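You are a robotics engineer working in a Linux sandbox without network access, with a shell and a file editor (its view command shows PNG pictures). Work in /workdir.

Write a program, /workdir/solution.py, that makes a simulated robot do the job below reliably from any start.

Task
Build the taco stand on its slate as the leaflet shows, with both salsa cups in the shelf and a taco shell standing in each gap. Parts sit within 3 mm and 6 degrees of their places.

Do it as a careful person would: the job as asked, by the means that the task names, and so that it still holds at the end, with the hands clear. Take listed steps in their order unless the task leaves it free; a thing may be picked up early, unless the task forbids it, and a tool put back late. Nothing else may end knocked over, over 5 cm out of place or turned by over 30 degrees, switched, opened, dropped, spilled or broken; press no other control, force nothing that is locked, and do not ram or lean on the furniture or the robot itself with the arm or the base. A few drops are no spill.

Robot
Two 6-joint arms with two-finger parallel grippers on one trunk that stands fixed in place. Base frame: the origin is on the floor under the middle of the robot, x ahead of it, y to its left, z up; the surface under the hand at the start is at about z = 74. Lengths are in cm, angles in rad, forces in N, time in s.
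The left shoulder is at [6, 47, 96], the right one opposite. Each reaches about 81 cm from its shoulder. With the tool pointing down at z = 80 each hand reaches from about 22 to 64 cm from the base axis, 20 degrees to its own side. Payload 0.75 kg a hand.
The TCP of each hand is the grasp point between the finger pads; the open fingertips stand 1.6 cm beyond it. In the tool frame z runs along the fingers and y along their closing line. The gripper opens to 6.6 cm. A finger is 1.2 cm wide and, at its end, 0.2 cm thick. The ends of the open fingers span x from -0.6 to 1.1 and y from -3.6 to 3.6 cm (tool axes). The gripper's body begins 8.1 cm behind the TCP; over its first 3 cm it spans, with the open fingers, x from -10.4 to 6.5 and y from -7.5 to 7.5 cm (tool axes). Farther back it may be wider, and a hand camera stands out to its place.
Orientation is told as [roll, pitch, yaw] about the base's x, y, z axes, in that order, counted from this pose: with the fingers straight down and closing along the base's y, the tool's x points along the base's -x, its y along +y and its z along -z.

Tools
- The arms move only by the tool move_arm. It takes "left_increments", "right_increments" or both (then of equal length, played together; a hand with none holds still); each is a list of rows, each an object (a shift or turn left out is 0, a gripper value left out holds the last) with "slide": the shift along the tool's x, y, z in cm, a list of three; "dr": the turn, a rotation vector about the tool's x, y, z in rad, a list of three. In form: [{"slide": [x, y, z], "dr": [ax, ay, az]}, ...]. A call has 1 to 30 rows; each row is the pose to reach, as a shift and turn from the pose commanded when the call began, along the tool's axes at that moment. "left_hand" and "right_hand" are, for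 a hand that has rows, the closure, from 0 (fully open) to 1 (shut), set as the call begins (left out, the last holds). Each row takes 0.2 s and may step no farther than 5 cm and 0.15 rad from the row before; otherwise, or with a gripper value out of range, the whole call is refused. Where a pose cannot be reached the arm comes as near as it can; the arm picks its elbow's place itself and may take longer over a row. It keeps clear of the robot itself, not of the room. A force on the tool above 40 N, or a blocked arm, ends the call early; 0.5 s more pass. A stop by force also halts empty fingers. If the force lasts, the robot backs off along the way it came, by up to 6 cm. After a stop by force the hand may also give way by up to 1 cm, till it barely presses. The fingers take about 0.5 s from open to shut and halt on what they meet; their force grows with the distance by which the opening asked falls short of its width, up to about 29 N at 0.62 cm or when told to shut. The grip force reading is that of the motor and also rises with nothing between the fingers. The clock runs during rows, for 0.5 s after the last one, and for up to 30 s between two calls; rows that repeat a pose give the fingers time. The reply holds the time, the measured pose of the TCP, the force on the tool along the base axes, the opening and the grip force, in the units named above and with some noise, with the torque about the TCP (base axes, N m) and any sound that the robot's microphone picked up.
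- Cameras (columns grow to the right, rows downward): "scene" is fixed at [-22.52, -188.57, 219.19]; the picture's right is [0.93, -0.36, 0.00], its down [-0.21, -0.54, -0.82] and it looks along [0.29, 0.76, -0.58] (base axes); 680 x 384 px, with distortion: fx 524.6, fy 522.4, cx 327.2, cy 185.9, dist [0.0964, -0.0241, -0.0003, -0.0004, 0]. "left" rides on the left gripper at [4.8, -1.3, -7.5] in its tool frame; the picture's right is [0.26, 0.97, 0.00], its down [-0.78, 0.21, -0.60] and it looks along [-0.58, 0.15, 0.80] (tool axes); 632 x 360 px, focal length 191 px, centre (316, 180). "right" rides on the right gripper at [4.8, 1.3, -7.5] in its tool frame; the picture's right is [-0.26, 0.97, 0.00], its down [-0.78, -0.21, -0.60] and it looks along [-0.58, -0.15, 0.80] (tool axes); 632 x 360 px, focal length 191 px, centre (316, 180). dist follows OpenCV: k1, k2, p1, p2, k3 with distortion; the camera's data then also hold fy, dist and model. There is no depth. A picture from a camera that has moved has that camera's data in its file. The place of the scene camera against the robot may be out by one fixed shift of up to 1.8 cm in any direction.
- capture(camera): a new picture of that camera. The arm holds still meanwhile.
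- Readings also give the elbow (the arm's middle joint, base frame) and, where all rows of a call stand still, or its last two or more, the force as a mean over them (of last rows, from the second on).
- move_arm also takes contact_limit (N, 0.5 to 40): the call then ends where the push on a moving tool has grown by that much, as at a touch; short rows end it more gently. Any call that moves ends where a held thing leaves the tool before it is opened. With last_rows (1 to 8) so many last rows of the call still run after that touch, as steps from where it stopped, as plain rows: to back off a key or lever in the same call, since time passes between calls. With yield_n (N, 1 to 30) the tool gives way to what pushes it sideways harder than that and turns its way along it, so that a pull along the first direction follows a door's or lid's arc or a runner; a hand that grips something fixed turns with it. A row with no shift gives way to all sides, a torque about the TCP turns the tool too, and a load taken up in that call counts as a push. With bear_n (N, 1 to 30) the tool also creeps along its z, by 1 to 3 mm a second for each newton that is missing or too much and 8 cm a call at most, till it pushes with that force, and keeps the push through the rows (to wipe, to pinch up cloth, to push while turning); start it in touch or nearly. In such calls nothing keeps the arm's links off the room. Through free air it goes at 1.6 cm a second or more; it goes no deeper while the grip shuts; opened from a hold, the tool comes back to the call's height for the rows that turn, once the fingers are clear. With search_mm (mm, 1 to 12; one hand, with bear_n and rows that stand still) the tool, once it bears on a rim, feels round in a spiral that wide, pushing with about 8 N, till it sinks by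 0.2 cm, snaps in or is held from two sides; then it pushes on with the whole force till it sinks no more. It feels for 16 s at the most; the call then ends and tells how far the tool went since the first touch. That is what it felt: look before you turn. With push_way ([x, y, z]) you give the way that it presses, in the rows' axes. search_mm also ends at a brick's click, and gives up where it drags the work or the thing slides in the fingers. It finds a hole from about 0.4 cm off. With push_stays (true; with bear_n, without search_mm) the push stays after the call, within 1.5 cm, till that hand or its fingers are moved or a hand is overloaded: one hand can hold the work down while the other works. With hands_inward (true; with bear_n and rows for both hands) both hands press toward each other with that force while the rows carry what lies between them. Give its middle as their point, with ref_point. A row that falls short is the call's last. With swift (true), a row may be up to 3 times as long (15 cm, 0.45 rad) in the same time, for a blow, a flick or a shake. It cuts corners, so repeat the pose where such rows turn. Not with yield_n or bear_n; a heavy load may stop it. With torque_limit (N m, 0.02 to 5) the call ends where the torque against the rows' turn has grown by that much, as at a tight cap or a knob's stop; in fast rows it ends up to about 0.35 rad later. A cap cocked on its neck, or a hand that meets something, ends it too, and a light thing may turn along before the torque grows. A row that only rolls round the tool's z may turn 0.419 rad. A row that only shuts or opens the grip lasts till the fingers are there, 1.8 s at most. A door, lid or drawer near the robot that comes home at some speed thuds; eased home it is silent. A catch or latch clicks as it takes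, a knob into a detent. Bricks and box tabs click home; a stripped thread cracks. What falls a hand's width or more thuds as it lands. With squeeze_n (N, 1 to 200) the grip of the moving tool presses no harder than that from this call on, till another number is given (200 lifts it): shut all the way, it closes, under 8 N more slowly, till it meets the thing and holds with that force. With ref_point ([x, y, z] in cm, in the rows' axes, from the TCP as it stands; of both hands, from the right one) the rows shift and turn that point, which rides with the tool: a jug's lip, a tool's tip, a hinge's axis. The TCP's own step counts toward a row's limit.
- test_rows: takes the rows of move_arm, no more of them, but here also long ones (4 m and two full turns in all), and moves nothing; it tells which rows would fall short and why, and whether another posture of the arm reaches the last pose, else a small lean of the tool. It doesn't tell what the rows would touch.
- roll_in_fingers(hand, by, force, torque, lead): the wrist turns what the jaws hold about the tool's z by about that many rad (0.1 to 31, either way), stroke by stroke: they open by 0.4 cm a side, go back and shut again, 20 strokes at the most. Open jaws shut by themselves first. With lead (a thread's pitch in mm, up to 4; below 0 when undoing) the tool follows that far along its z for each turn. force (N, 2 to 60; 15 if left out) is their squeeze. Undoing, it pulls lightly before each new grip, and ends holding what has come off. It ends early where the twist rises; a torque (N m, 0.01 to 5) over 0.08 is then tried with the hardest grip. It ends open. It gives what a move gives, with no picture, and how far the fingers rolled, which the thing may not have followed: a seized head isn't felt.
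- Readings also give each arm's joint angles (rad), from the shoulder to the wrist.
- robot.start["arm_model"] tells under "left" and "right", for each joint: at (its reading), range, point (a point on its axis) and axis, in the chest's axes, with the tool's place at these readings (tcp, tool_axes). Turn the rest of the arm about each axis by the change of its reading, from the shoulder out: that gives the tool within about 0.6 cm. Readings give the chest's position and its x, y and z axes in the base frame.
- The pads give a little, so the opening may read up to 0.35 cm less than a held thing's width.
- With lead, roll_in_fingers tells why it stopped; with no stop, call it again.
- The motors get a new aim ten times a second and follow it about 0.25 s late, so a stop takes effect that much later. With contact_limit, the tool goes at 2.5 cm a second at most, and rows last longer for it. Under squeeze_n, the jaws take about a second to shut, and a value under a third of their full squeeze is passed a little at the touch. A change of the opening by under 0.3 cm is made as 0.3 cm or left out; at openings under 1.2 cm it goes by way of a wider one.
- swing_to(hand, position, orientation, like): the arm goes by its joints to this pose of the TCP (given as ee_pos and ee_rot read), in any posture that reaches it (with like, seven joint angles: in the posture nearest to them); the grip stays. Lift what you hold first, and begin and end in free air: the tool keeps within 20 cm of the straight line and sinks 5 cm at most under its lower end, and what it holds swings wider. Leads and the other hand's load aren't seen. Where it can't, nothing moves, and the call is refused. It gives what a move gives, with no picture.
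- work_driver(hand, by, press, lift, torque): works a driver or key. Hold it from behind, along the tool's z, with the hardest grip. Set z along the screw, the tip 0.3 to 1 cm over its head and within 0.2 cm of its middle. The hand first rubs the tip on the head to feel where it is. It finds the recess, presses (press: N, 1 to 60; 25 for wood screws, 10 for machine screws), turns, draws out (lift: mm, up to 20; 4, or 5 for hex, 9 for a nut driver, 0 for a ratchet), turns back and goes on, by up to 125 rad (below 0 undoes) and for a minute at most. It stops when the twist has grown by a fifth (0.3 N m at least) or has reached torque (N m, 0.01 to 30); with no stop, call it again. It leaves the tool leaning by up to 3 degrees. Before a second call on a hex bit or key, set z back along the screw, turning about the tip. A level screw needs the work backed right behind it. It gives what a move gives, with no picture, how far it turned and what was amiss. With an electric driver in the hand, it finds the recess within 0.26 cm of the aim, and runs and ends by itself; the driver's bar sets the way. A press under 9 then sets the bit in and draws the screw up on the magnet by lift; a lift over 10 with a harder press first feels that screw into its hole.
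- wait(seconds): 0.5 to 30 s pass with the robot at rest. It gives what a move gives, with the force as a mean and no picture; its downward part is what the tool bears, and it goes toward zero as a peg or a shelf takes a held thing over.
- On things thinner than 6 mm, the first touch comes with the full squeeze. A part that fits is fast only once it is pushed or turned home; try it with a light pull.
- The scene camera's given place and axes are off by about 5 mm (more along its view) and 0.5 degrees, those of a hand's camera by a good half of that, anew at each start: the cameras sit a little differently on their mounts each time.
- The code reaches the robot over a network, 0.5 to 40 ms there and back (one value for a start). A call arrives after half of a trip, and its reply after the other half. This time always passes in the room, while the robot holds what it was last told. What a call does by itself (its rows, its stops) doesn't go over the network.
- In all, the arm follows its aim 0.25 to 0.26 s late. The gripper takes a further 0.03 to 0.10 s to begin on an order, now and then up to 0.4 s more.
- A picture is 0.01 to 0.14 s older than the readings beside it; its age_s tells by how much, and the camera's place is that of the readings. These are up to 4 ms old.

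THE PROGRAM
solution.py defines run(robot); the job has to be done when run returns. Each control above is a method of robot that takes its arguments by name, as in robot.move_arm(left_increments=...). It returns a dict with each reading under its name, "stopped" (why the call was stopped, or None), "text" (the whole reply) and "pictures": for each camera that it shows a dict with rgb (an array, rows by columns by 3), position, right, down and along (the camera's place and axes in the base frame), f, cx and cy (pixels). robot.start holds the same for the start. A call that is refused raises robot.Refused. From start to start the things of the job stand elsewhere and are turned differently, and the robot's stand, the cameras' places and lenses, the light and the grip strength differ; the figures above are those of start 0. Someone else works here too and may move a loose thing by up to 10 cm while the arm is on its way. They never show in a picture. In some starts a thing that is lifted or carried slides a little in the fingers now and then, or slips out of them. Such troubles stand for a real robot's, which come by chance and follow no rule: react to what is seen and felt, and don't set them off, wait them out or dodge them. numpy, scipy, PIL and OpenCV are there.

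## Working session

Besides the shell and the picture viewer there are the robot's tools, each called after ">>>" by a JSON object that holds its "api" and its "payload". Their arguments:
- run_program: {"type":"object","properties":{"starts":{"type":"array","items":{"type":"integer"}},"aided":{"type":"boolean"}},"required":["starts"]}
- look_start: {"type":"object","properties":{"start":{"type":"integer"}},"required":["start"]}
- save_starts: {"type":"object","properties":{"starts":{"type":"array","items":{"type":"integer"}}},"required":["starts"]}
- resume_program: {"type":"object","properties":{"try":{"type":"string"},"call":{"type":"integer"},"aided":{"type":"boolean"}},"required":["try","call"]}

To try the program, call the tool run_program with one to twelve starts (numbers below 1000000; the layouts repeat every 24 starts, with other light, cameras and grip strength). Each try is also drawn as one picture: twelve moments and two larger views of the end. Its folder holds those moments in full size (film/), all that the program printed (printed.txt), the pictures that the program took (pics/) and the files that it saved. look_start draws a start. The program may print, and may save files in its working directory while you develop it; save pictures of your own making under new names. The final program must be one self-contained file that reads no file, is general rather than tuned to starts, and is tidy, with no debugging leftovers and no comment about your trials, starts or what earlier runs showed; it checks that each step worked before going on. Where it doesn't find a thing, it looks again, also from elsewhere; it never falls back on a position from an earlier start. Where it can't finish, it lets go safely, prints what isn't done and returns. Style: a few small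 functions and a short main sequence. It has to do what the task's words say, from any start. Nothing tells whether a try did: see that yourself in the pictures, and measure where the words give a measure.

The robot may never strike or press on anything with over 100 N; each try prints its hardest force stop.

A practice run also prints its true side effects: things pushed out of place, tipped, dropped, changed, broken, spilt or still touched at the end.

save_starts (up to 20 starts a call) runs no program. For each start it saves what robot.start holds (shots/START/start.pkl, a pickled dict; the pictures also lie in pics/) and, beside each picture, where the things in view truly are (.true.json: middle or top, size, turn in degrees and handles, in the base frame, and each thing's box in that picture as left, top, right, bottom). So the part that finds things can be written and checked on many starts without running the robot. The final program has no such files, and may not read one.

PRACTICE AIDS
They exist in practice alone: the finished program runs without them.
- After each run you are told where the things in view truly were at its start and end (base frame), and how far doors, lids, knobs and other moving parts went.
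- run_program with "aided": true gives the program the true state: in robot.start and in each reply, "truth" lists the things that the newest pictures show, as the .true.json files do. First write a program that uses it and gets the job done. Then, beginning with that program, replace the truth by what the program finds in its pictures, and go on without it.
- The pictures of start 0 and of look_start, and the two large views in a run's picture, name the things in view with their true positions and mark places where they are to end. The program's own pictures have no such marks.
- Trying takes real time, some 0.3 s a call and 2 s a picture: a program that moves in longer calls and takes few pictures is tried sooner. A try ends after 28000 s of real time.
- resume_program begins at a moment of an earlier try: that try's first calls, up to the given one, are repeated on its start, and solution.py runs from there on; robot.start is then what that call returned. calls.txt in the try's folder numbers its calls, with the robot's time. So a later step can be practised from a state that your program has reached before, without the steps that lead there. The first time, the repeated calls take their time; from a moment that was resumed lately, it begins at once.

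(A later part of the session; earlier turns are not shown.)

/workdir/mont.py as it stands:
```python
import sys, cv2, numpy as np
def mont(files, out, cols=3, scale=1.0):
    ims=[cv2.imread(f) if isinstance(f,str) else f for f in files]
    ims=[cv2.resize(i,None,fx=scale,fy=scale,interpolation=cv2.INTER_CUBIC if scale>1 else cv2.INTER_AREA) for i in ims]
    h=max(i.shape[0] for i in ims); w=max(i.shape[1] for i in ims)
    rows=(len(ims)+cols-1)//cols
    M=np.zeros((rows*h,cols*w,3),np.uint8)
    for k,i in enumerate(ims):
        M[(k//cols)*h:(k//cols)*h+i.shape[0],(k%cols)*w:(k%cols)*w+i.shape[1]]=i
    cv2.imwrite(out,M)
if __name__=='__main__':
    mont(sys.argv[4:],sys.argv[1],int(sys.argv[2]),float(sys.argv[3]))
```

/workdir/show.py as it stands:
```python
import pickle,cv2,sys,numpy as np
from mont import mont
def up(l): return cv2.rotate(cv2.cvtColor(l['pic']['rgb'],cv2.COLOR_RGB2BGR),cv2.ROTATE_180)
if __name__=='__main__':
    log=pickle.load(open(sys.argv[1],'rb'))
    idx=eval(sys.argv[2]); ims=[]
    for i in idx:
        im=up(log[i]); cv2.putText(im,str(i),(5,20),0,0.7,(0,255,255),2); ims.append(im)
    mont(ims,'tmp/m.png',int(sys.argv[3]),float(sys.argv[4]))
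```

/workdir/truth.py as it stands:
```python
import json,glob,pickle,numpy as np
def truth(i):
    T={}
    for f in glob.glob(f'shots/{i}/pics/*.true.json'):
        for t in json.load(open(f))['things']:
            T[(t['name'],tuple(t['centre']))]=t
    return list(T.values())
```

View /workdir/start0/pics/000_scene.png

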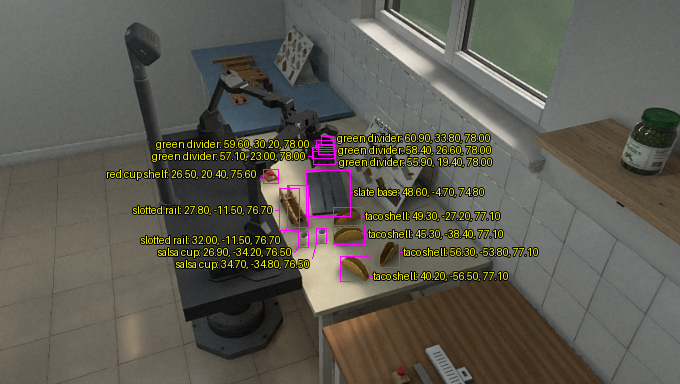

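View /workdir/start0/pics/000_left.png

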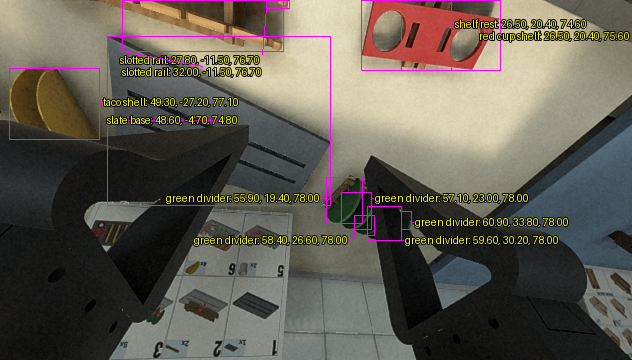

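```bash
cd /workdir && cat tour.py fit1.py && python show.py tour14.pkl '[6,8,11,15,21,25,32,33,39,42,45,47]' 3 1.0 && ls tmp runs && python -c "
import pickle
s=pickle.load(open('shots/0/start.pkl','rb')); print(s.keys()); print(s['text'][:1500]); print(s['arm_model'])
import truth
for t in truth.truth(0): print(t)
"
```

```text
def run(robot):
    t0=time.time(); print('wall',t0)
    A={s:Arm(robot,s) for s in('left','right')}
    log=[]; pics=[]
    def both(qs,**kw):
        a={}
        for s,q in qs.items():
            p,R=fk(s,q); x=A[s]
            a[s+'_increments']=[{'slide':list(x.R.T@(p-x.p)),'dr':list(Rot.from_matrix(x.R.T@R).as_rotvec())}]; x.p,x.R=p,R
        r=robot.move_arm(**a,**kw)
        for s,q in qs.items(): log.append((s,q.copy(),ik(s,np.array(r[s+'_ee_pos']),rpy(r[s+'_ee_rot'])),r[s+'_wrist_force'],r['time_s']))
        return r
    A['left'].move([45,14,92],tool(-0.1,0.5)); A['right'].move([45,-14,92],tool(0.1,0.5))
    q0={s:ik(s,a.p,a.R) for s,a in A.items()}
    seq=[0,1,1.1,1.2,1.2,1.0,.8,.6,.4,.2,0,-.2,-.4,-.5,-.6,-.6,-.3,0,.3,.6,.9,1,0]
    amp=np.radians([.4,1.5,1,1.5,1,1.2])
    for v in seq: both({s:q0[s]+amp*v*np.array([1,-1,1,1,1,1]) for s in A})
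    r=robot.wait(seconds=3); print(r['text'])
    A['left'].move([45,25,95],tool(0,-.5)); A['right'].move([45,-25,95],tool(0,-.5))
    for c in(0,.25,.5,.7,.9,1):
        r=robot.move_arm(left_increments=[{}],right_increments=[{}],left_hand=c,right_hand=c)
        print(c,r['left_gripper_width'],r['right_gripper_width'],r['left_gripper_force'],r['time_s'])
        for s in A: pics.append(dict(side=s,w=r[s+'_gripper_width'],pic=robot.capture(camera=s)['pictures'][s]))
    pickle.dump((log,pics),open('log.pkl','wb'))
    print('wall',time.time(),time.time()-t0)
from vis0 import *
from mont import mont
log=pickle.load(open('tour14.pkl','rb'))
masks={}
for side in('left','right'):
    g=np.array([cv2.cvtColor(l['pic']['rgb'],cv2.COLOR_RGB2GRAY) for l in log if l['side']==side])
    m=(np.percentile(g,40,axis=0)<62).astype(np.uint8); m[:110]=0
    m=cv2.morphologyEx(m,cv2.MORPH_OPEN,np.ones((3,3)))
    masks[side]=cv2.dilate(m,np.ones((9,9)))>0
    cv2.imwrite(f'tmp/mask_{side}.png',masks[side].astype(np.uint8)*255)
import json
objs=truth_objs(json.load(open('shots/14/pics/000_scene.true.json'))['things'])
import truth as tr
objs=truth_objs(tr.truth(14)); print(len(objs))
S=shapes(G); E={k:edges(v) for k,v in S.items()}
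def jac(Tc,P,n):
    Q=app(inv(Tc),P); a=np.c_[n[:,0]*F_/Q[:,2],n[:,1]*F_/Q[:,2],-(n[:,0]*Q[:,0]+n[:,1]*Q[:,1])*F_/Q[:,2]**2]
    return -np.c_[a,np.cross(Q,a)]
def fitcam(l,Tc):
    img=l['pic']['rgb'].astype(np.float32); mask=masks[l['side']]
    T0=Tc.copy()
    for R,sig in[(24,None),(10,4),(6,2.5),(4,1.5),(3,1),(2,0.7)]:
        sm=samples(S,E,objs,Tc,mask); cat=lambda k:np.concatenate([s[k] for s in sm])
        s,g,c=profile(img,cat('u'),cat('d'),cat('n'),R); m=np.linalg.norm(g,axis=2)/(c.mean(2)+20); m=np.clip(m-0.05,0,0.5)
        J=jac(Tc,cat('P'),cat('n'))
        if sig is None:
            rng=np.random.default_rng(0); mb=cv2.GaussianBlur(m,(0,0),sigmaX=3,sigmaY=0.01); mu=np.zeros(6); sd=np.array([.5,.5,.5,.035,.035,.035]); C=np.diag(sd**2)
            for it in range(8):
                X=rng.multivariate_normal(mu,C,3000); idx=np.clip(np.round((X@J.T+R)*2).astype(int),0,len(s)-1)
                sc=mb[np.arange(len(J))[None],idx].mean(1); b=X[np.argsort(-sc)[:60]]; mu=b.mean(0); C=np.cov(b.T)*1.5
            Tc=Tc@expo(mu); continue
        x=np.zeros(6)
        for it in range(5):
            w=m**2*np.exp(-.5*((s[None]-(J@x)[:,None])/sig)**2); W=w.sum(1)+1e-9; d=(w*s).sum(1)/W; W=W/(W+0.05)
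            x=np.linalg.solve(J.T@(J*W[:,None])+np.diag([1,1,1,100,100,100]),J.T@(W*d))
        Tc=Tc@expo(x)
    return Tc,W.mean()
if __name__=="__main__":
    np.set_printoptions(precision=2,suppress=True,linewidth=150)
    out={}
    for i,l in enumerate(log):
        if i<6: continue
        T0=campose(l['pic']); Tc,q=fitcam(l,T0); out[i]=Tc
        Tt=pose(rpy(l['read'][l['side']+'_ee_rot']),l['read'][l['side']+'_ee_pos']); D=Tc@inv(T0)@Tt
        print(i,l['side'],'q %.2f'%q,'dTCP',D[:3,3]-Tt[:3,3],'drot tool',np.degrees(logo(inv(Tt)@D)[3:]),np.array(l['read'][l['side']+'_joint angles'])[[0,1,3,4,5,6]])
    pickle.dump(out,open('cams14.pkl','wb'))
    mont([draw(log[i]['pic'],samples(S,E,objs,out[i],masks[log[i]['side']]),1.5) for i in(7,21,31,33,42,28)],'tmp/m.png',2)
runs:
002_start1
004_start1
005_start14
006_start10
006_start21
006_start22

tmp:
m.png
m1.png
m2.png
mask_left.png
mask_right.png
dict_keys(['stopped', 'text', 'time_s', 'left_ee_pos', 'left_ee_rot', 'left_wrist_force', 'left_ft_torque', 'left_gripper_width', 'left_gripper_force', 'left_joint angles', 'left_elbow', 'right_ee_pos', 'right_ee_rot', 'right_wrist_force', 'right_ft_torque', 'right_gripper_width', 'right_gripper_force', 'right_joint angles', 'right_elbow', 'chest position', 'chest axes', 'pictures', 'arm_model'])
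time_s: 0.0
left_ee_pos: [34.75, 6.48, 98.55]
left_ee_rot: [0.01, 0.007, 0.0]
left_wrist_force: [-1.2, -0.8, -0.3]
left_ft_torque: [-0.03, 0.02, -0.04]
left_gripper_width: 6.6
left_gripper_force: 0.1
left_joint angles: [0.953, 0.515, 0.0, 1.079, 0.0, 1.562, 0.951]
left_elbow: [17.6, 30.69, 119.21]
right_ee_pos: [34.27, -24.03, 107.53]
right_ee_rot: [-0.007, 0.007, 0.0]
right_wrist_force: [0.3, -0.5, -0.1]
right_ft_torque: [-0.04, 0.01, 0.02]
right_gripper_width: 6.6
right_gripper_force: 0.1
right_joint angles: [0.682, 0.024, 0.0, 1.491, 0.0, 1.637, 0.681]
right_elbow: [11.21, -42.81, 125.81]
chest position: [0.0, -0.01, 96.01]
chest axes: [[1.0, -0.0002, 0.0], [0.0002, 1.0, 0.0], [0.0, 0.0, 1.0]]
{'left': {'at': [0.95312, 0.51435, 0.0, 1.07861, 0.0007, 1.5612, 0.95173], 'range': [[-3.05433, 3.05433], [-1.81514, 1.22173], [0.0, 0.0], [0.03491, 3.10669], [-3.05433, 3.05433], [-1.8326, 2.19911], [-3.05433, 3.05433]], 'point': [[6.0, 47.0, -4.81], [6.0, 47.0, 0.0], [6.0, 47.0, 0.0], [17.55, 30.74, 23.19], [29.13, 14.44, 22.74], [34.92, 6.29, 22.52], [34.84, 6.39, 12.05]], 'axis': [[0.0, 0.0, -1.0], [0.8153, 0.5791, 0.0], [0.0, 0.0, 0.0], [0.8153, 0.5791, 0.0], [-0.5789, 0.8151, 0.0222], [0.8153, 0.5791, -0.0006], [0.0078, -0.01, 0.9999]], 'slides': [False, False, False, False, False, False, False], 'tcp': [34.77, 6.49, 2.55], 'tool_axes': [[-1.0, 0.0007, 0.0071], [0.0007, 1.0, 0.01], [-0.007, 0.01, -0.9999]]}, 'right': {'at': [0.68225, 0.02478, 0.0, 1.49086, -0.00035, 1.63677, 0.6812], 'range': [[-3.05433, 3.05433], [-1.81514, 1.22173], [0.0, 0.0], [0.03491, 3.10669], [-3.05433, 3.05433], [-1.8326, 2.19911], [-3.05433, 3.05433]], 'point': [[6.0, -47.0, -4.8], [6.0, -47.0, 0.0], [6.0, -47.0, 0.0], [11.2, -42.78, 29.84], [26.7, -30.19, 30.95], [34.45, -23.89, 31.5], [34.36, -23.97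, 21.02]], 'axis': [[0.0, 0.0, 1.0], [-0.6305, 0.7762, 0.0], [0.0, 0.0, 0.0], [-0.6305, 0.7762, 0.0], [0.775, 0.6296, 0.0552], [-0.6305, 0.7762, -0.0004], [-0.0081, -0.0071, -0.9999]], 'slides': [False, False, False, False, False, False, False], 'tcp': [34.29, -24.03, 11.53], 'tool_axes': [[-1.0, -0.0002, 0.0073], [-0.0003, 1.0, -0.0071], [-0.0073, -0.0071, -0.9999]]}}
{'name': 'slate base', 'centre': [48.6, -4.7, 74.8], 'size': [32.0, 17.0, 1.6], 'yaw': 76.0, 'tilt': 0, 'foot_top_z': [74.0, 75.6], 'box': [107, 36, 330, 205]}
{'name': 'slotted rail', 'centre': [27.8, -11.5, 76.7], 'size': [28.0, 0.8, 4.2], 'yaw': -91.0, 'tilt': 0, 'foot_top_z': [74.6, 78.8], 'box': [266, 0, 289, 8]}
{'name': 'slotted rail', 'centre': [32.0, -11.5, 76.7], 'size': [28.0, 0.8, 4.2], 'yaw': -91.0, 'tilt': 0, 'foot_top_z': [74.6, 78.8], 'box': [122, 0, 283, 51]}
{'name': 'green divider', 'centre': [60.9, 33.8, 78.0], 'size': [11.2, 0.6, 6.8], 'yaw': -19.0, 'tilt': 0, 'foot_top_z': [74.6, 81.4], 'box': [401, 211, 411, 229]}
{'name': 'green divider', 'centre': [59.6, 30.2, 78.0], 'size': [11.2, 0.6, 6.8], 'yaw': -19.0, 'tilt': 0, 'foot_top_z': [74.6, 81.4], 'box': [367, 206, 401, 240]}
{'name': 'green divider', 'centre': [58.4, 26.6, 78.0], 'size': [11.2, 0.6, 6.8], 'yaw': -19.0, 'tilt': 0, 'foot_top_z': [74.6, 81.4], 'box': [354, 215, 374, 235]}
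{'name': 'green divider', 'centre': [57.1, 23.0, 78.0], 'size': [11.2, 0.6, 6.8], 'yaw': -19.0, 'tilt': 0, 'foot_top_z': [74.6, 81.4], 'box': [341, 192, 371, 229]}
{'name': 'green divider', 'centre': [55.9, 19.4, 78.0], 'size': [11.2, 0.6, 6.8], 'yaw': -19.0, 'tilt': 0, 'foot_top_z': [74.6, 81.4], 'box': [326, 177, 362, 223]}
{'name': 'red cup shelf', 'centre': [26.5, 20.4, 75.6], 'size': [5.6, 16.0, 0.8], 'yaw': 9.0, 'tilt': 0, 'foot_top_z': [75.2, 76.0], 'box': [361, 0, 500, 70]}
{'name': 'salsa cup', 'centre': [26.9, -34.2, 76.5], 'size': [4.2, 4.2, 5.0], 'yaw': -31.0, 'tilt': 0, 'foot_top_z': [74.0, 79.0]}
{'name': 'salsa cup', 'centre': [34.7, -34.8, 76.5], 'size': [4.2, 4.2, 5.0], 'yaw': -85.0, 'tilt': 0, 'foot_top_z': [74.0, 79.0]}
{'name': 'taco shell', 'centre': [49.3, -27.2, 77.1], 'size': [3.4, 12.7, 6.2], 'yaw': -82.0, 'tilt': 0, 'foot_top_z': [74.0, 80.1], 'box': [9, 68, 99, 139]}
{'name': 'taco shell', 'centre': [56.3, -53.8, 77.1], 'size': [3.4, 12.7, 6.2], 'yaw': -54.0, 'tilt': 0, 'foot_top_z': [74.0, 80.1]}
{'name': 'taco shell', 'centre': [45.3, -38.4, 77.1], 'size': [3.4, 12.7, 6.2], 'yaw': 83.0, 'tilt': 0, 'foot_top_z': [74.0, 80.1]}
{'name': 'taco shell', 'centre': [40.2, -56.5, 77.1], 'size': [3.4, 12.7, 6.2], 'yaw': 24.0, 'tilt': 0, 'foot_top_z': [74.0, 80.1]}
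{'name': 'shelf rest', 'centre': [26.5, 20.4, 74.6], 'size': [3.2, 7.2, 1.2], 'yaw': -81.0, 'tilt': 0, 'foot_top_z': [74.0, 75.2], 'box': [401, 0, 451, 70]}
```

View /workdir/tmp/m.png

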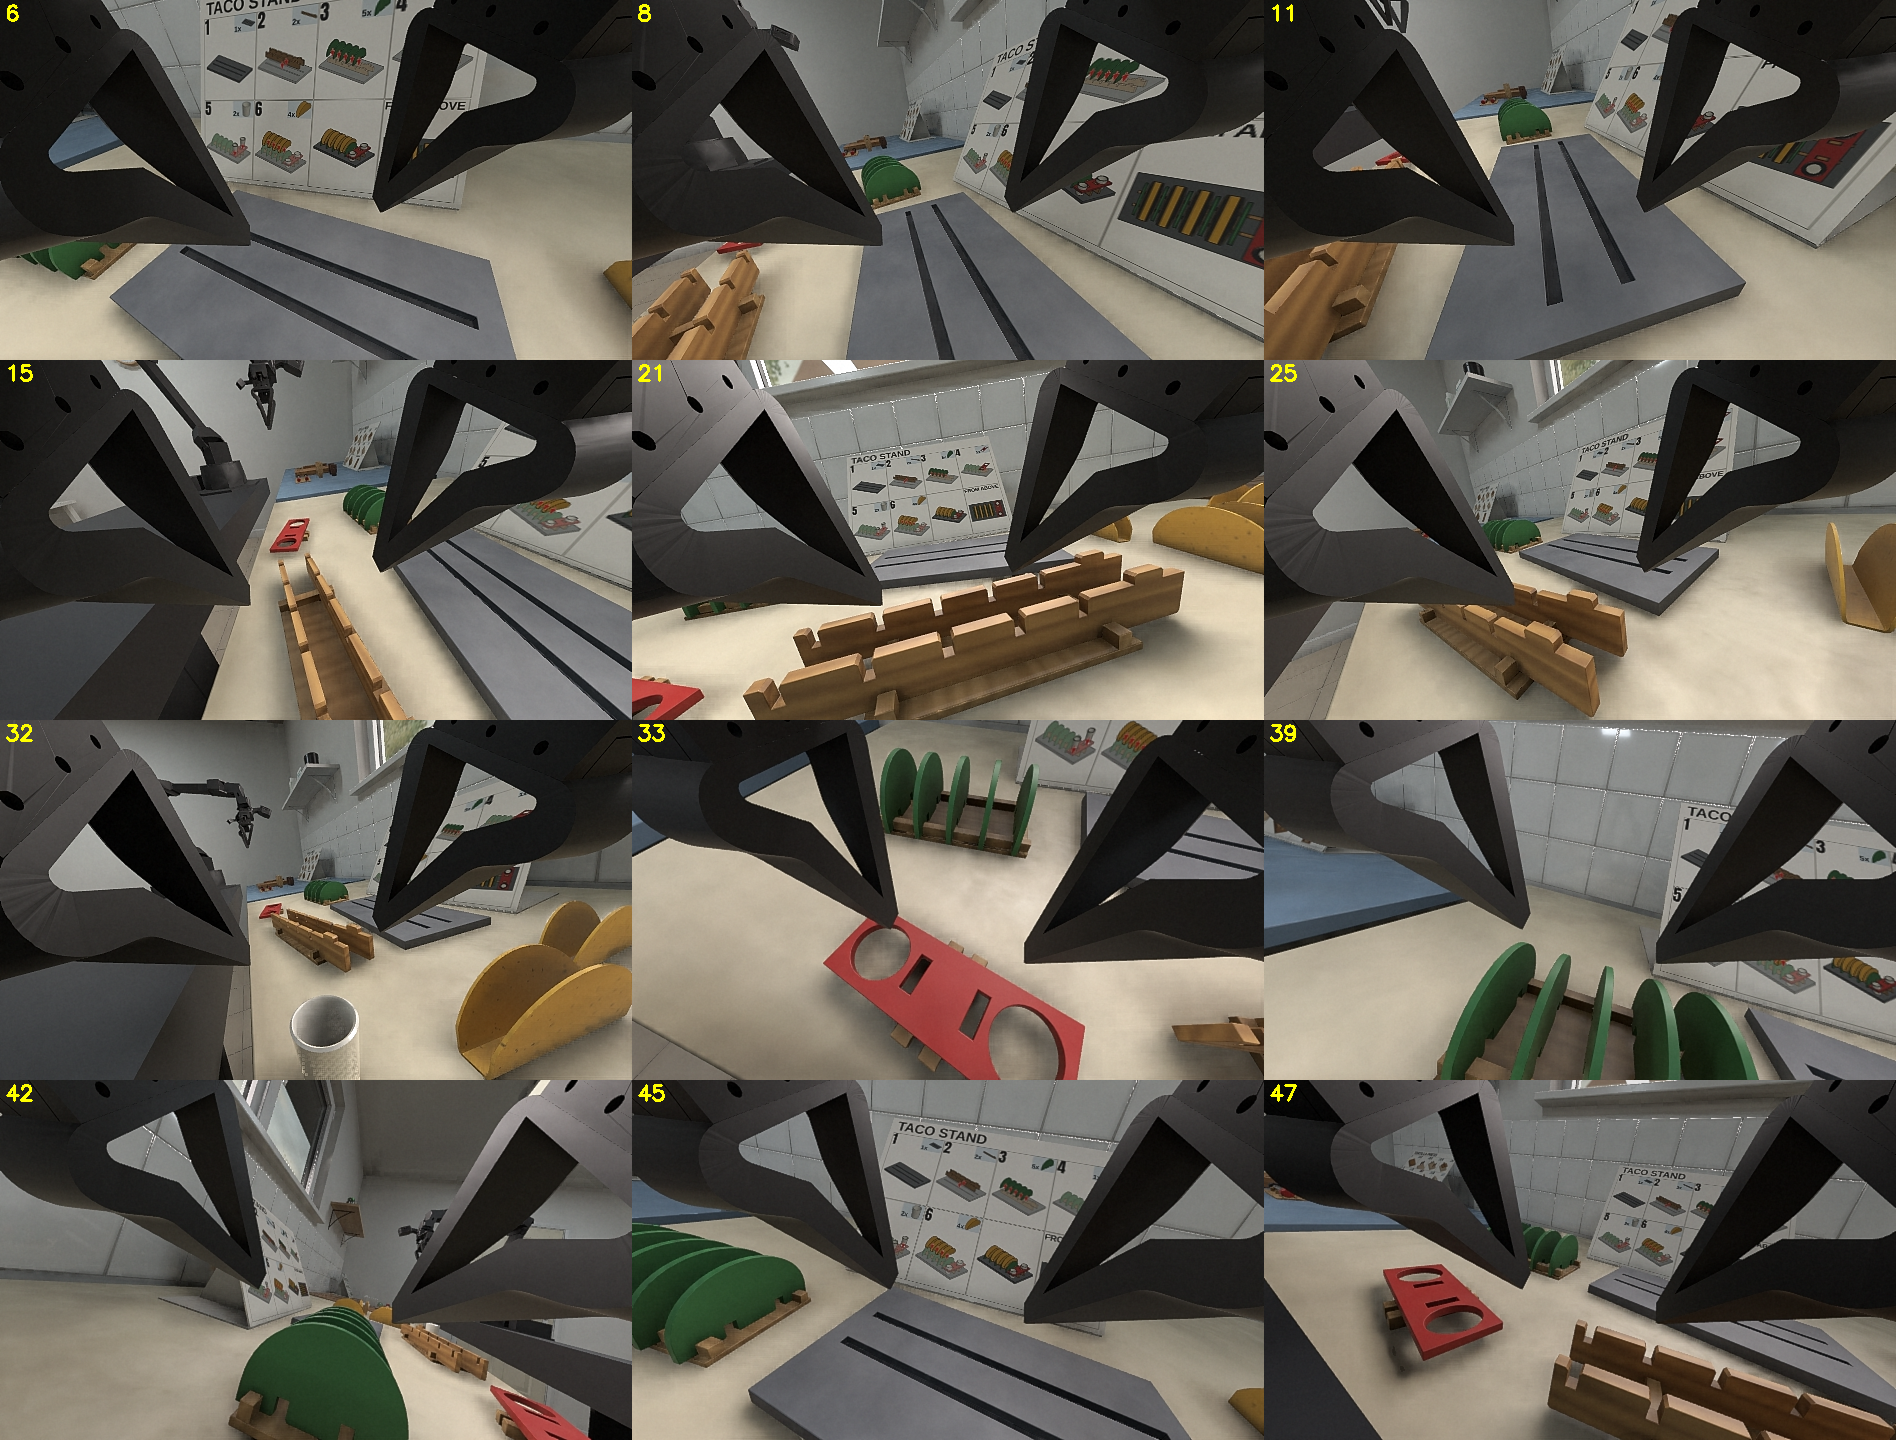

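```bash
cd /workdir && python errm.py | grep -v '^[0-9]' ; python - <<'E'
import pickle,numpy as np
np.set_printoptions(precision=2,suppress=True,linewidth=200)
for s in (22,10):
    log,pics=pickle.load(open(f'runs/006_start{s}/log.pkl','rb'))
    L=[l for l in log if l[0]=='right']
    q0=L[0][1]
    print(s,np.degrees(q0))
    for l in L: print(np.degrees(l[1]-q0),np.degrees(l[2]-q0),np.degrees(l[1]-l[2]),l[3])
import truth
for i in range(24):
    T=truth.truth(i); s=[t for t in T if t['name']=='slate base'][0]; l=[t for t in T if 'leaf' in t['name']]
    print(i,s['centre'],s['yaw'],[(t['centre'],t['yaw'],t['size']) for t in l], set(t['name'] for t in T)-{'slate base','slotted rail','green divider','red cup shelf','salsa cup','taco shell','shelf rest'})
E
```

```text
right off rms pos [0.09 0.06 0.13] rot deg [0.24 0.29 0.1 ]
right off+sag rms pos [0.09 0.06 0.13] rot deg [0.24 0.3  0.09]
right off+sag+lash rms pos [0.09 0.06 0.13] rot deg [0.22 0.3  0.1 ]
     0 [-0.33 -0.11  0.63  0.52 -0.85 -0.77]
     1 [ 0.    0.   -0.06 -0.69 -0.16  0.01]
     2 [ 0.   -0.01  0.04  0.18 -0.01  0.03]
     3 [-0.1   0.36  0.2  -0.45 -0.29 -0.21]
right +base rms pos [0.07 0.05 0.11] rot deg [0.13 0.3  0.07]
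     0 [-0.27  0.25  0.55  0.82 -0.83 -0.72]
     1 [ 0.   -0.02 -0.09 -0.42 -0.47  0.  ]
     2 [0.   0.02 0.03 0.05 0.07 0.01]
     3 [-0.05  0.32  0.25 -0.24 -0.05 -0.05]
     4 [ 0.04 -0.18  0.16 -0.34 -0.5   0.  ]
right +dir rms pos [0.08 0.06 0.13] rot deg [0.2  0.3  0.09]
     0 [-0.32 -0.19  0.86  0.52 -0.93 -0.75]
     1 [ 0.    0.02 -0.12 -0.73 -0.12  0.  ]
     2 [ 0.   -0.01  0.05  0.15 -0.01  0.01]
     3 [-0.1   0.34  0.21 -0.42 -0.28 -0.21]
     5 [ 0.04 -0.05 -0.1  -0.01 -0.15  0.06]
left off rms pos [0.1  0.11 0.05] rot deg [0.1  0.19 0.06]
left off+sag rms pos [0.1  0.1  0.06] rot deg [0.11 0.19 0.07]
left off+sag+lash rms pos [0.1  0.1  0.06] rot deg [0.1  0.19 0.07]
     0 [-1.05 -0.2   0.41  2.31  0.55  0.99]
     1 [ 0.    0.02 -0.13 -0.27 -0.08  0.  ]
     2 [ 0.   -0.01  0.03  0.02  0.04  0.  ]
     3 [ 0.6   0.2   0.28 -0.16  0.06 -0.11]
left +base rms pos [0.06 0.07 0.06] rot deg [0.07 0.15 0.08]
     0 [-0.77 -0.    0.22  2.36  0.5   1.31]
     1 [ 0.    0.02 -0.16 -0.35 -0.19  0.01]
     2 [ 0.   -0.    0.01 -0.   -0.01  0.03]
     3 [ 0.48  0.08  0.37 -0.15  0.16 -0.01]
     4 [ 0.09  0.39  0.16  0.09  0.01 -0.09]
left +dir rms pos [0.1  0.08 0.07] rot deg [0.09 0.18 0.07]
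     0 [-1.07 -0.22  0.3   2.33  0.65  0.99]
     1 [ 0.    0.02 -0.1  -0.3  -0.22  0.  ]
     2 [ 0.   -0.01  0.02 -0.03  0.01  0.01]
     3 [ 0.6   0.2   0.27 -0.15  0.05 -0.12]
     5 [0.2  0.03 0.04 0.15 0.19 0.05]
22 [ 47.39  20.8   93.62 -26.08  46.45  56.62]
[0. 0. 0. 0. 0. 0.] [ 0.11 -0.63 -0.9   0.86  0.8  -0.67] [-0.11  0.63  0.9  -0.86 -0.8   0.67] [0.0, 0.1, 1.8]
[ 0.4 -1.5  1.   1.5  1.   1.2] [ 0.2  -0.61  0.37  2.03  1.05  0.71] [ 0.2  -0.89  0.63 -0.53 -0.05  0.49] [3.5, 3.9, -0.9]
[ 0.44 -1.65  1.1   1.65  1.1   1.32] [ 0.17 -0.65  0.53  2.19  1.03  0.62] [ 0.27 -1.    0.57 -0.54  0.07  0.7 ] [3.4, 3.3, -0.9]
[ 0.48 -1.8   1.2   1.8   1.2   1.44] [ 0.14 -0.66  0.97  2.22  1.05  0.71] [ 0.34 -1.14  0.23 -0.42  0.15  0.73] [2.5, 3.7, 0.1]
[ 0.48 -1.8   1.2   1.8   1.2   1.44] [ 0.16 -0.69  1.02  2.21  1.04  0.73] [ 0.32 -1.11  0.18 -0.41  0.16  0.71] [4.2, 4.0, -0.6]
[ 0.4 -1.5  1.   1.5  1.   1.2] [ 0.15 -0.73  1.1   2.17  0.93  0.67] [ 0.25 -0.77 -0.1  -0.67  0.07  0.53] [0.7, 0.6, -1.9]
[ 0.32 -1.2   0.8   1.2   0.8   0.96] [ 0.21 -0.73  1.01  1.4   0.66  0.74] [ 0.11 -0.47 -0.21 -0.2   0.14  0.22] [3.3, 2.7, -0.2]
[ 0.24 -0.9   0.6   0.9   0.6   0.72] [ 0.25 -0.69  0.91  1.32  0.72  0.66] [-0.01 -0.21 -0.31 -0.42 -0.12  0.06] [-0.6, -0.3, -0.8]
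[ 0.16 -0.6   0.4   0.6   0.4   0.48] [ 0.22 -0.71  0.94  0.77  0.5   0.55] [-0.06  0.11 -0.54 -0.17 -0.1  -0.07] [-1.8, -3.0, -0.2]
[ 0.08 -0.3   0.2   0.3   0.2   0.24] [ 0.23 -0.69  0.51  0.67  0.55  0.7 ] [-0.15  0.39 -0.31 -0.37 -0.35 -0.46] [-3.4, -4.0, 0.5]
[0. 0. 0. 0. 0. 0.] [ 0.19 -0.7   0.39  0.38  0.32  0.46] [-0.19  0.7  -0.39 -0.38 -0.32 -0.46] [-4.1, -4.2, 0.4]
[-0.08  0.3  -0.2  -0.3  -0.2  -0.24] [ 0.17 -0.41  0.06 -0.03  0.19  0.05] [-0.25  0.71 -0.26 -0.27 -0.39 -0.29] [-3.5, -3.6, -0.2]
[-0.16  0.6  -0.4  -0.6  -0.4  -0.48] [ 0.14 -0.12 -0.09 -0.37  0.27 -0.28] [-0.3   0.72 -0.31 -0.23 -0.67 -0.2 ] [-4.4, -3.1, 0.3]
[-0.2   0.75 -0.5  -0.75 -0.5  -0.6 ] [-0.05  0.16 -0.42 -0.22  0.17 -0.73] [-0.15  0.59 -0.08 -0.53 -0.67  0.13] [-4.5, -2.6, 0.1]
[-0.24  0.9  -0.6  -0.9  -0.6  -0.72] [-0.1   0.18 -0.48 -0.24 -0.47 -0.77] [-0.14  0.72 -0.12 -0.66 -0.13  0.05] [-2.4, -0.9, 0.7]
[-0.24  0.9  -0.6  -0.9  -0.6  -0.72] [-0.07  0.18 -0.42 -0.41 -0.57 -0.61] [-0.17  0.72 -0.18 -0.49 -0.03 -0.11] [-1.9, -1.9, 1.4]
[-0.12  0.45 -0.3  -0.45 -0.3  -0.36] [-0.11  0.19 -0.45 -0.3  -0.15 -0.47] [-0.01  0.26  0.15 -0.15 -0.15  0.11] [-1.0, -2.0, 0.6]
[0. 0. 0. 0. 0. 0.] [-0.05  0.2  -0.39 -0.19 -0.16  0.07] [ 0.05 -0.2   0.39  0.19  0.16 -0.07] [1.4, 1.6, 1.2]
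[ 0.12 -0.45  0.3   0.45  0.3   0.36] [ 0.12  0.22 -0.16  0.27  0.23  0.59] [ 0.   -0.67  0.46  0.18  0.07 -0.23] [2.2, 2.7, -1.5]
[ 0.24 -0.9   0.6   0.9   0.6   0.72] [0.06 0.17 0.34 0.89 0.2  0.52] [ 0.18 -1.07  0.26  0.01  0.4   0.2 ] [4.1, 4.6, 0.2]
[ 0.36 -1.35  0.9   1.35  0.9   1.08] [0.31 0.19 0.27 1.36 1.1  0.91] [ 0.05 -1.54  0.63 -0.01 -0.2   0.17] [3.0, 3.6, -0.9]
[ 0.4 -1.5  1.   1.5  1.   1.2] [0.3  0.15 0.38 1.4  1.07 0.9 ] [ 0.1  -1.65  0.62  0.1  -0.07  0.3 ] [3.6, 4.1, -1.3]
[0. 0. 0. 0. 0. 0.] [0.3  0.07 0.56 0.42 0.26 0.37] [-0.3  -0.07 -0.56 -0.42 -0.26 -0.37] [-1.9, -1.5, -0.3]
10 [ 47.39  20.8   93.62 -26.08  46.45  56.62]
[0. 0. 0. 0. 0. 0.] [ 0.18 -0.74 -0.39  0.49  0.37 -0.24] [-0.18  0.74  0.39 -0.49 -0.37  0.24] [0.9, 0.5, 3.1]
[ 0.4 -1.5  1.   1.5  1.   1.2] [ 0.21 -0.76  0.58  1.75  0.77  0.72] [ 0.19 -0.74  0.42 -0.25  0.23  0.48] [1.6, 2.2, -1.1]
[ 0.44 -1.65  1.1   1.65  1.1   1.32] [ 0.29 -0.79  0.65  1.91  1.05  0.8 ] [ 0.15 -0.86  0.45 -0.26  0.05  0.52] [3.0, 2.9, 0.7]
[ 0.48 -1.8   1.2   1.8   1.2   1.44] [ 0.36 -0.78  0.75  2.12  1.38  1.12] [ 0.12 -1.02  0.45 -0.32 -0.18  0.32] [3.5, 2.3, -0.4]
[ 0.48 -1.8   1.2   1.8   1.2   1.44] [ 0.37 -0.81  0.82  2.11  1.35  1.15] [ 0.11 -0.99  0.38 -0.31 -0.15  0.29] [2.2, 2.6, -0.9]
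[ 0.4 -1.5  1.   1.5  1.   1.2] [ 0.39 -0.8   0.8   2.07  1.42  0.84] [ 0.01 -0.7   0.2  -0.57 -0.42  0.36] [2.2, 2.3, -1.3]
[ 0.32 -1.2   0.8   1.2   0.8   0.96] [ 0.39 -0.85  0.84  1.32  0.83  0.91] [-0.07 -0.35 -0.04 -0.12 -0.03  0.05] [2.8, 2.1, -1.1]
[ 0.24 -0.9   0.6   0.9   0.6   0.72] [ 0.28 -0.81  0.75  1.33  0.87  0.9 ] [-0.04 -0.09 -0.15 -0.43 -0.27 -0.18] [-1.2, -1.0, -0.1]
[ 0.16 -0.6   0.4   0.6   0.4   0.48] [ 0.32 -0.83  0.59  0.99  0.79  0.54] [-0.16  0.23 -0.19 -0.39 -0.39 -0.06] [-3.0, -3.8, -0.6]
[ 0.08 -0.3   0.2   0.3   0.2   0.24] [ 0.3  -0.8   0.22  0.68  0.84  0.27] [-0.22  0.5  -0.02 -0.38 -0.64 -0.03] [-3.7, -3.4, 1.1]
[0. 0. 0. 0. 0. 0.] [ 0.29 -0.83  0.27  0.02  0.22  0.27] [-0.29  0.83 -0.27 -0.02 -0.22 -0.27] [-2.6, -2.1, 2.1]
[-0.08  0.3  -0.2  -0.3  -0.2  -0.24] [ 0.11 -0.59  0.1   0.1   0.15 -0.28] [-0.19  0.89 -0.3  -0.4  -0.35  0.04] [-1.2, -2.3, 0.6]
[-0.16  0.6  -0.4  -0.6  -0.4  -0.48] [-0.   -0.37  0.14 -0.18 -0.12 -0.55] [-0.16  0.97 -0.54 -0.42 -0.28  0.07] [-3.0, -2.7, 0.4]
[-0.2   0.75 -0.5  -0.75 -0.5  -0.6 ] [ 0.01 -0.   -0.02 -0.23 -0.24 -0.59] [-0.21  0.75 -0.48 -0.52 -0.26 -0.01] [-3.9, -2.9, 0.5]
[-0.24  0.9  -0.6  -0.9  -0.6  -0.72] [-0.16  0.18 -0.16 -0.25 -0.38 -0.71] [-0.08  0.72 -0.44 -0.65 -0.22 -0.01] [-2.9, -3.4, 0.7]
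[-0.24  0.9  -0.6  -0.9  -0.6  -0.72] [-0.19  0.18 -0.19 -0.18 -0.41 -0.79] [-0.05  0.72 -0.41 -0.72 -0.19  0.07] [-2.5, -3.1, -0.4]
[-0.12  0.45 -0.3  -0.45 -0.3  -0.36] [-0.2   0.15 -0.14 -0.23 -0.39 -0.77] [ 0.08  0.3  -0.16 -0.22  0.09  0.41] [-1.9, -1.7, -0.5]
[0. 0. 0. 0. 0. 0.] [-0.19  0.14 -0.11  0.08 -0.01 -0.41] [ 0.19 -0.14  0.11 -0.08  0.01  0.41] [-0.3, -0.4, -0.1]
[ 0.12 -0.45  0.3   0.45  0.3   0.36] [ 0.13  0.14 -0.03  0.25  0.2   0.44] [-0.01 -0.59  0.33  0.2   0.1  -0.08] [1.5, 2.1, 0.2]
[ 0.24 -0.9   0.6   0.9   0.6   0.72] [0.21 0.14 0.22 0.81 0.49 0.66] [ 0.03 -1.04  0.38  0.09  0.11  0.06] [4.3, 3.1, 0.1]
[ 0.36 -1.35  0.9   1.35  0.9   1.08] [0.23 0.04 0.46 1.82 0.84 0.64] [ 0.13 -1.39  0.44 -0.47  0.06  0.44] [2.7, 3.3, -0.8]
[ 0.4 -1.5  1.   1.5  1.   1.2] [ 0.33 -0.02  0.8   1.44  0.9   1.29] [ 0.07 -1.48  0.2   0.06  0.1  -0.09] [3.4, 3.5, -1.0]
[0. 0. 0. 0. 0. 0.] [ 0.24 -0.03  0.04  0.38  0.51  0.16] [-0.24  0.03 -0.04 -0.38 -0.51 -0.16] [-3.2, -3.0, -1.0]
0 [48.6, -4.7, 74.8] 76.0 [] set()
1 [50.6, 7.6, 74.8] -87.0 [] {'rail rack'}
2 [53.9, -8.0, 74.8] -79.0 [] {'rail rack'}
3 [50.8, -6.4, 74.8] -79.0 [] {'rail rack'}
4 [50.5, -4.0, 74.8] -91.0 [] {'rail rack'}
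5 [44.6, -1.3, 74.8] -90.0 [] {'rail rack'}
6 [50.2, 1.1, 74.8] -104.0 [] {'rail rack'}
7 [50.1, -2.9, 74.8] -89.0 [] set()
8 [45.0, 6.1, 74.8] -100.0 [] {'rail rack'}
9 [55.1, -4.6, 74.8] -95.0 [] {'rail rack'}
10 [47.0, 4.0, 74.8] -87.0 [] {'rail rack'}
11 [52.5, 1.0, 74.8] -90.0 [] set()
12 [54.0, -7.9, 74.8] -84.0 [] {'rail rack'}
13 [51.3, -0.5, 74.8] 81.0 [] set()
14 [50.4, -8.7, 74.8] -94.0 [] {'rail rack'}
15 [44.9, -2.3, 74.8] -91.0 [] {'rail rack'}
16 [46.1, -8.9, 74.8] -84.0 [] set()
17 [49.6, 0.7, 74.8] -83.0 [] set()
18 [53.1, -5.5, 74.8] -89.0 [] set()
19 [56.0, -4.2, 74.8] 105.0 [] set()
20 [51.1, -2.2, 74.8] -91.0 [] {'rail rack'}
21 [46.5, 3.8, 74.8] 84.0 [] {'rail rack'}
22 [56.4, 0.6, 74.8] -98.0 [] {'rail rack'}
23 [52.7, -15.0, 74.8] 77.0 [] set()
```

```bash
cd /workdir && python - <<'E'
import cv2,pickle
from mont import mont
ims=[]
for i in range(24):
    s=pickle.load(open(f'shots/{i}/start.pkl','rb'))
    ims.append(cv2.rotate(cv2.cvtColor(s['pictures']['right']['rgb'],cv2.COLOR_RGB2BGR),cv2.ROTATE_180))
mont(ims,'tmp/m.png',4,0.75)
E
```

```text
(no output)
```

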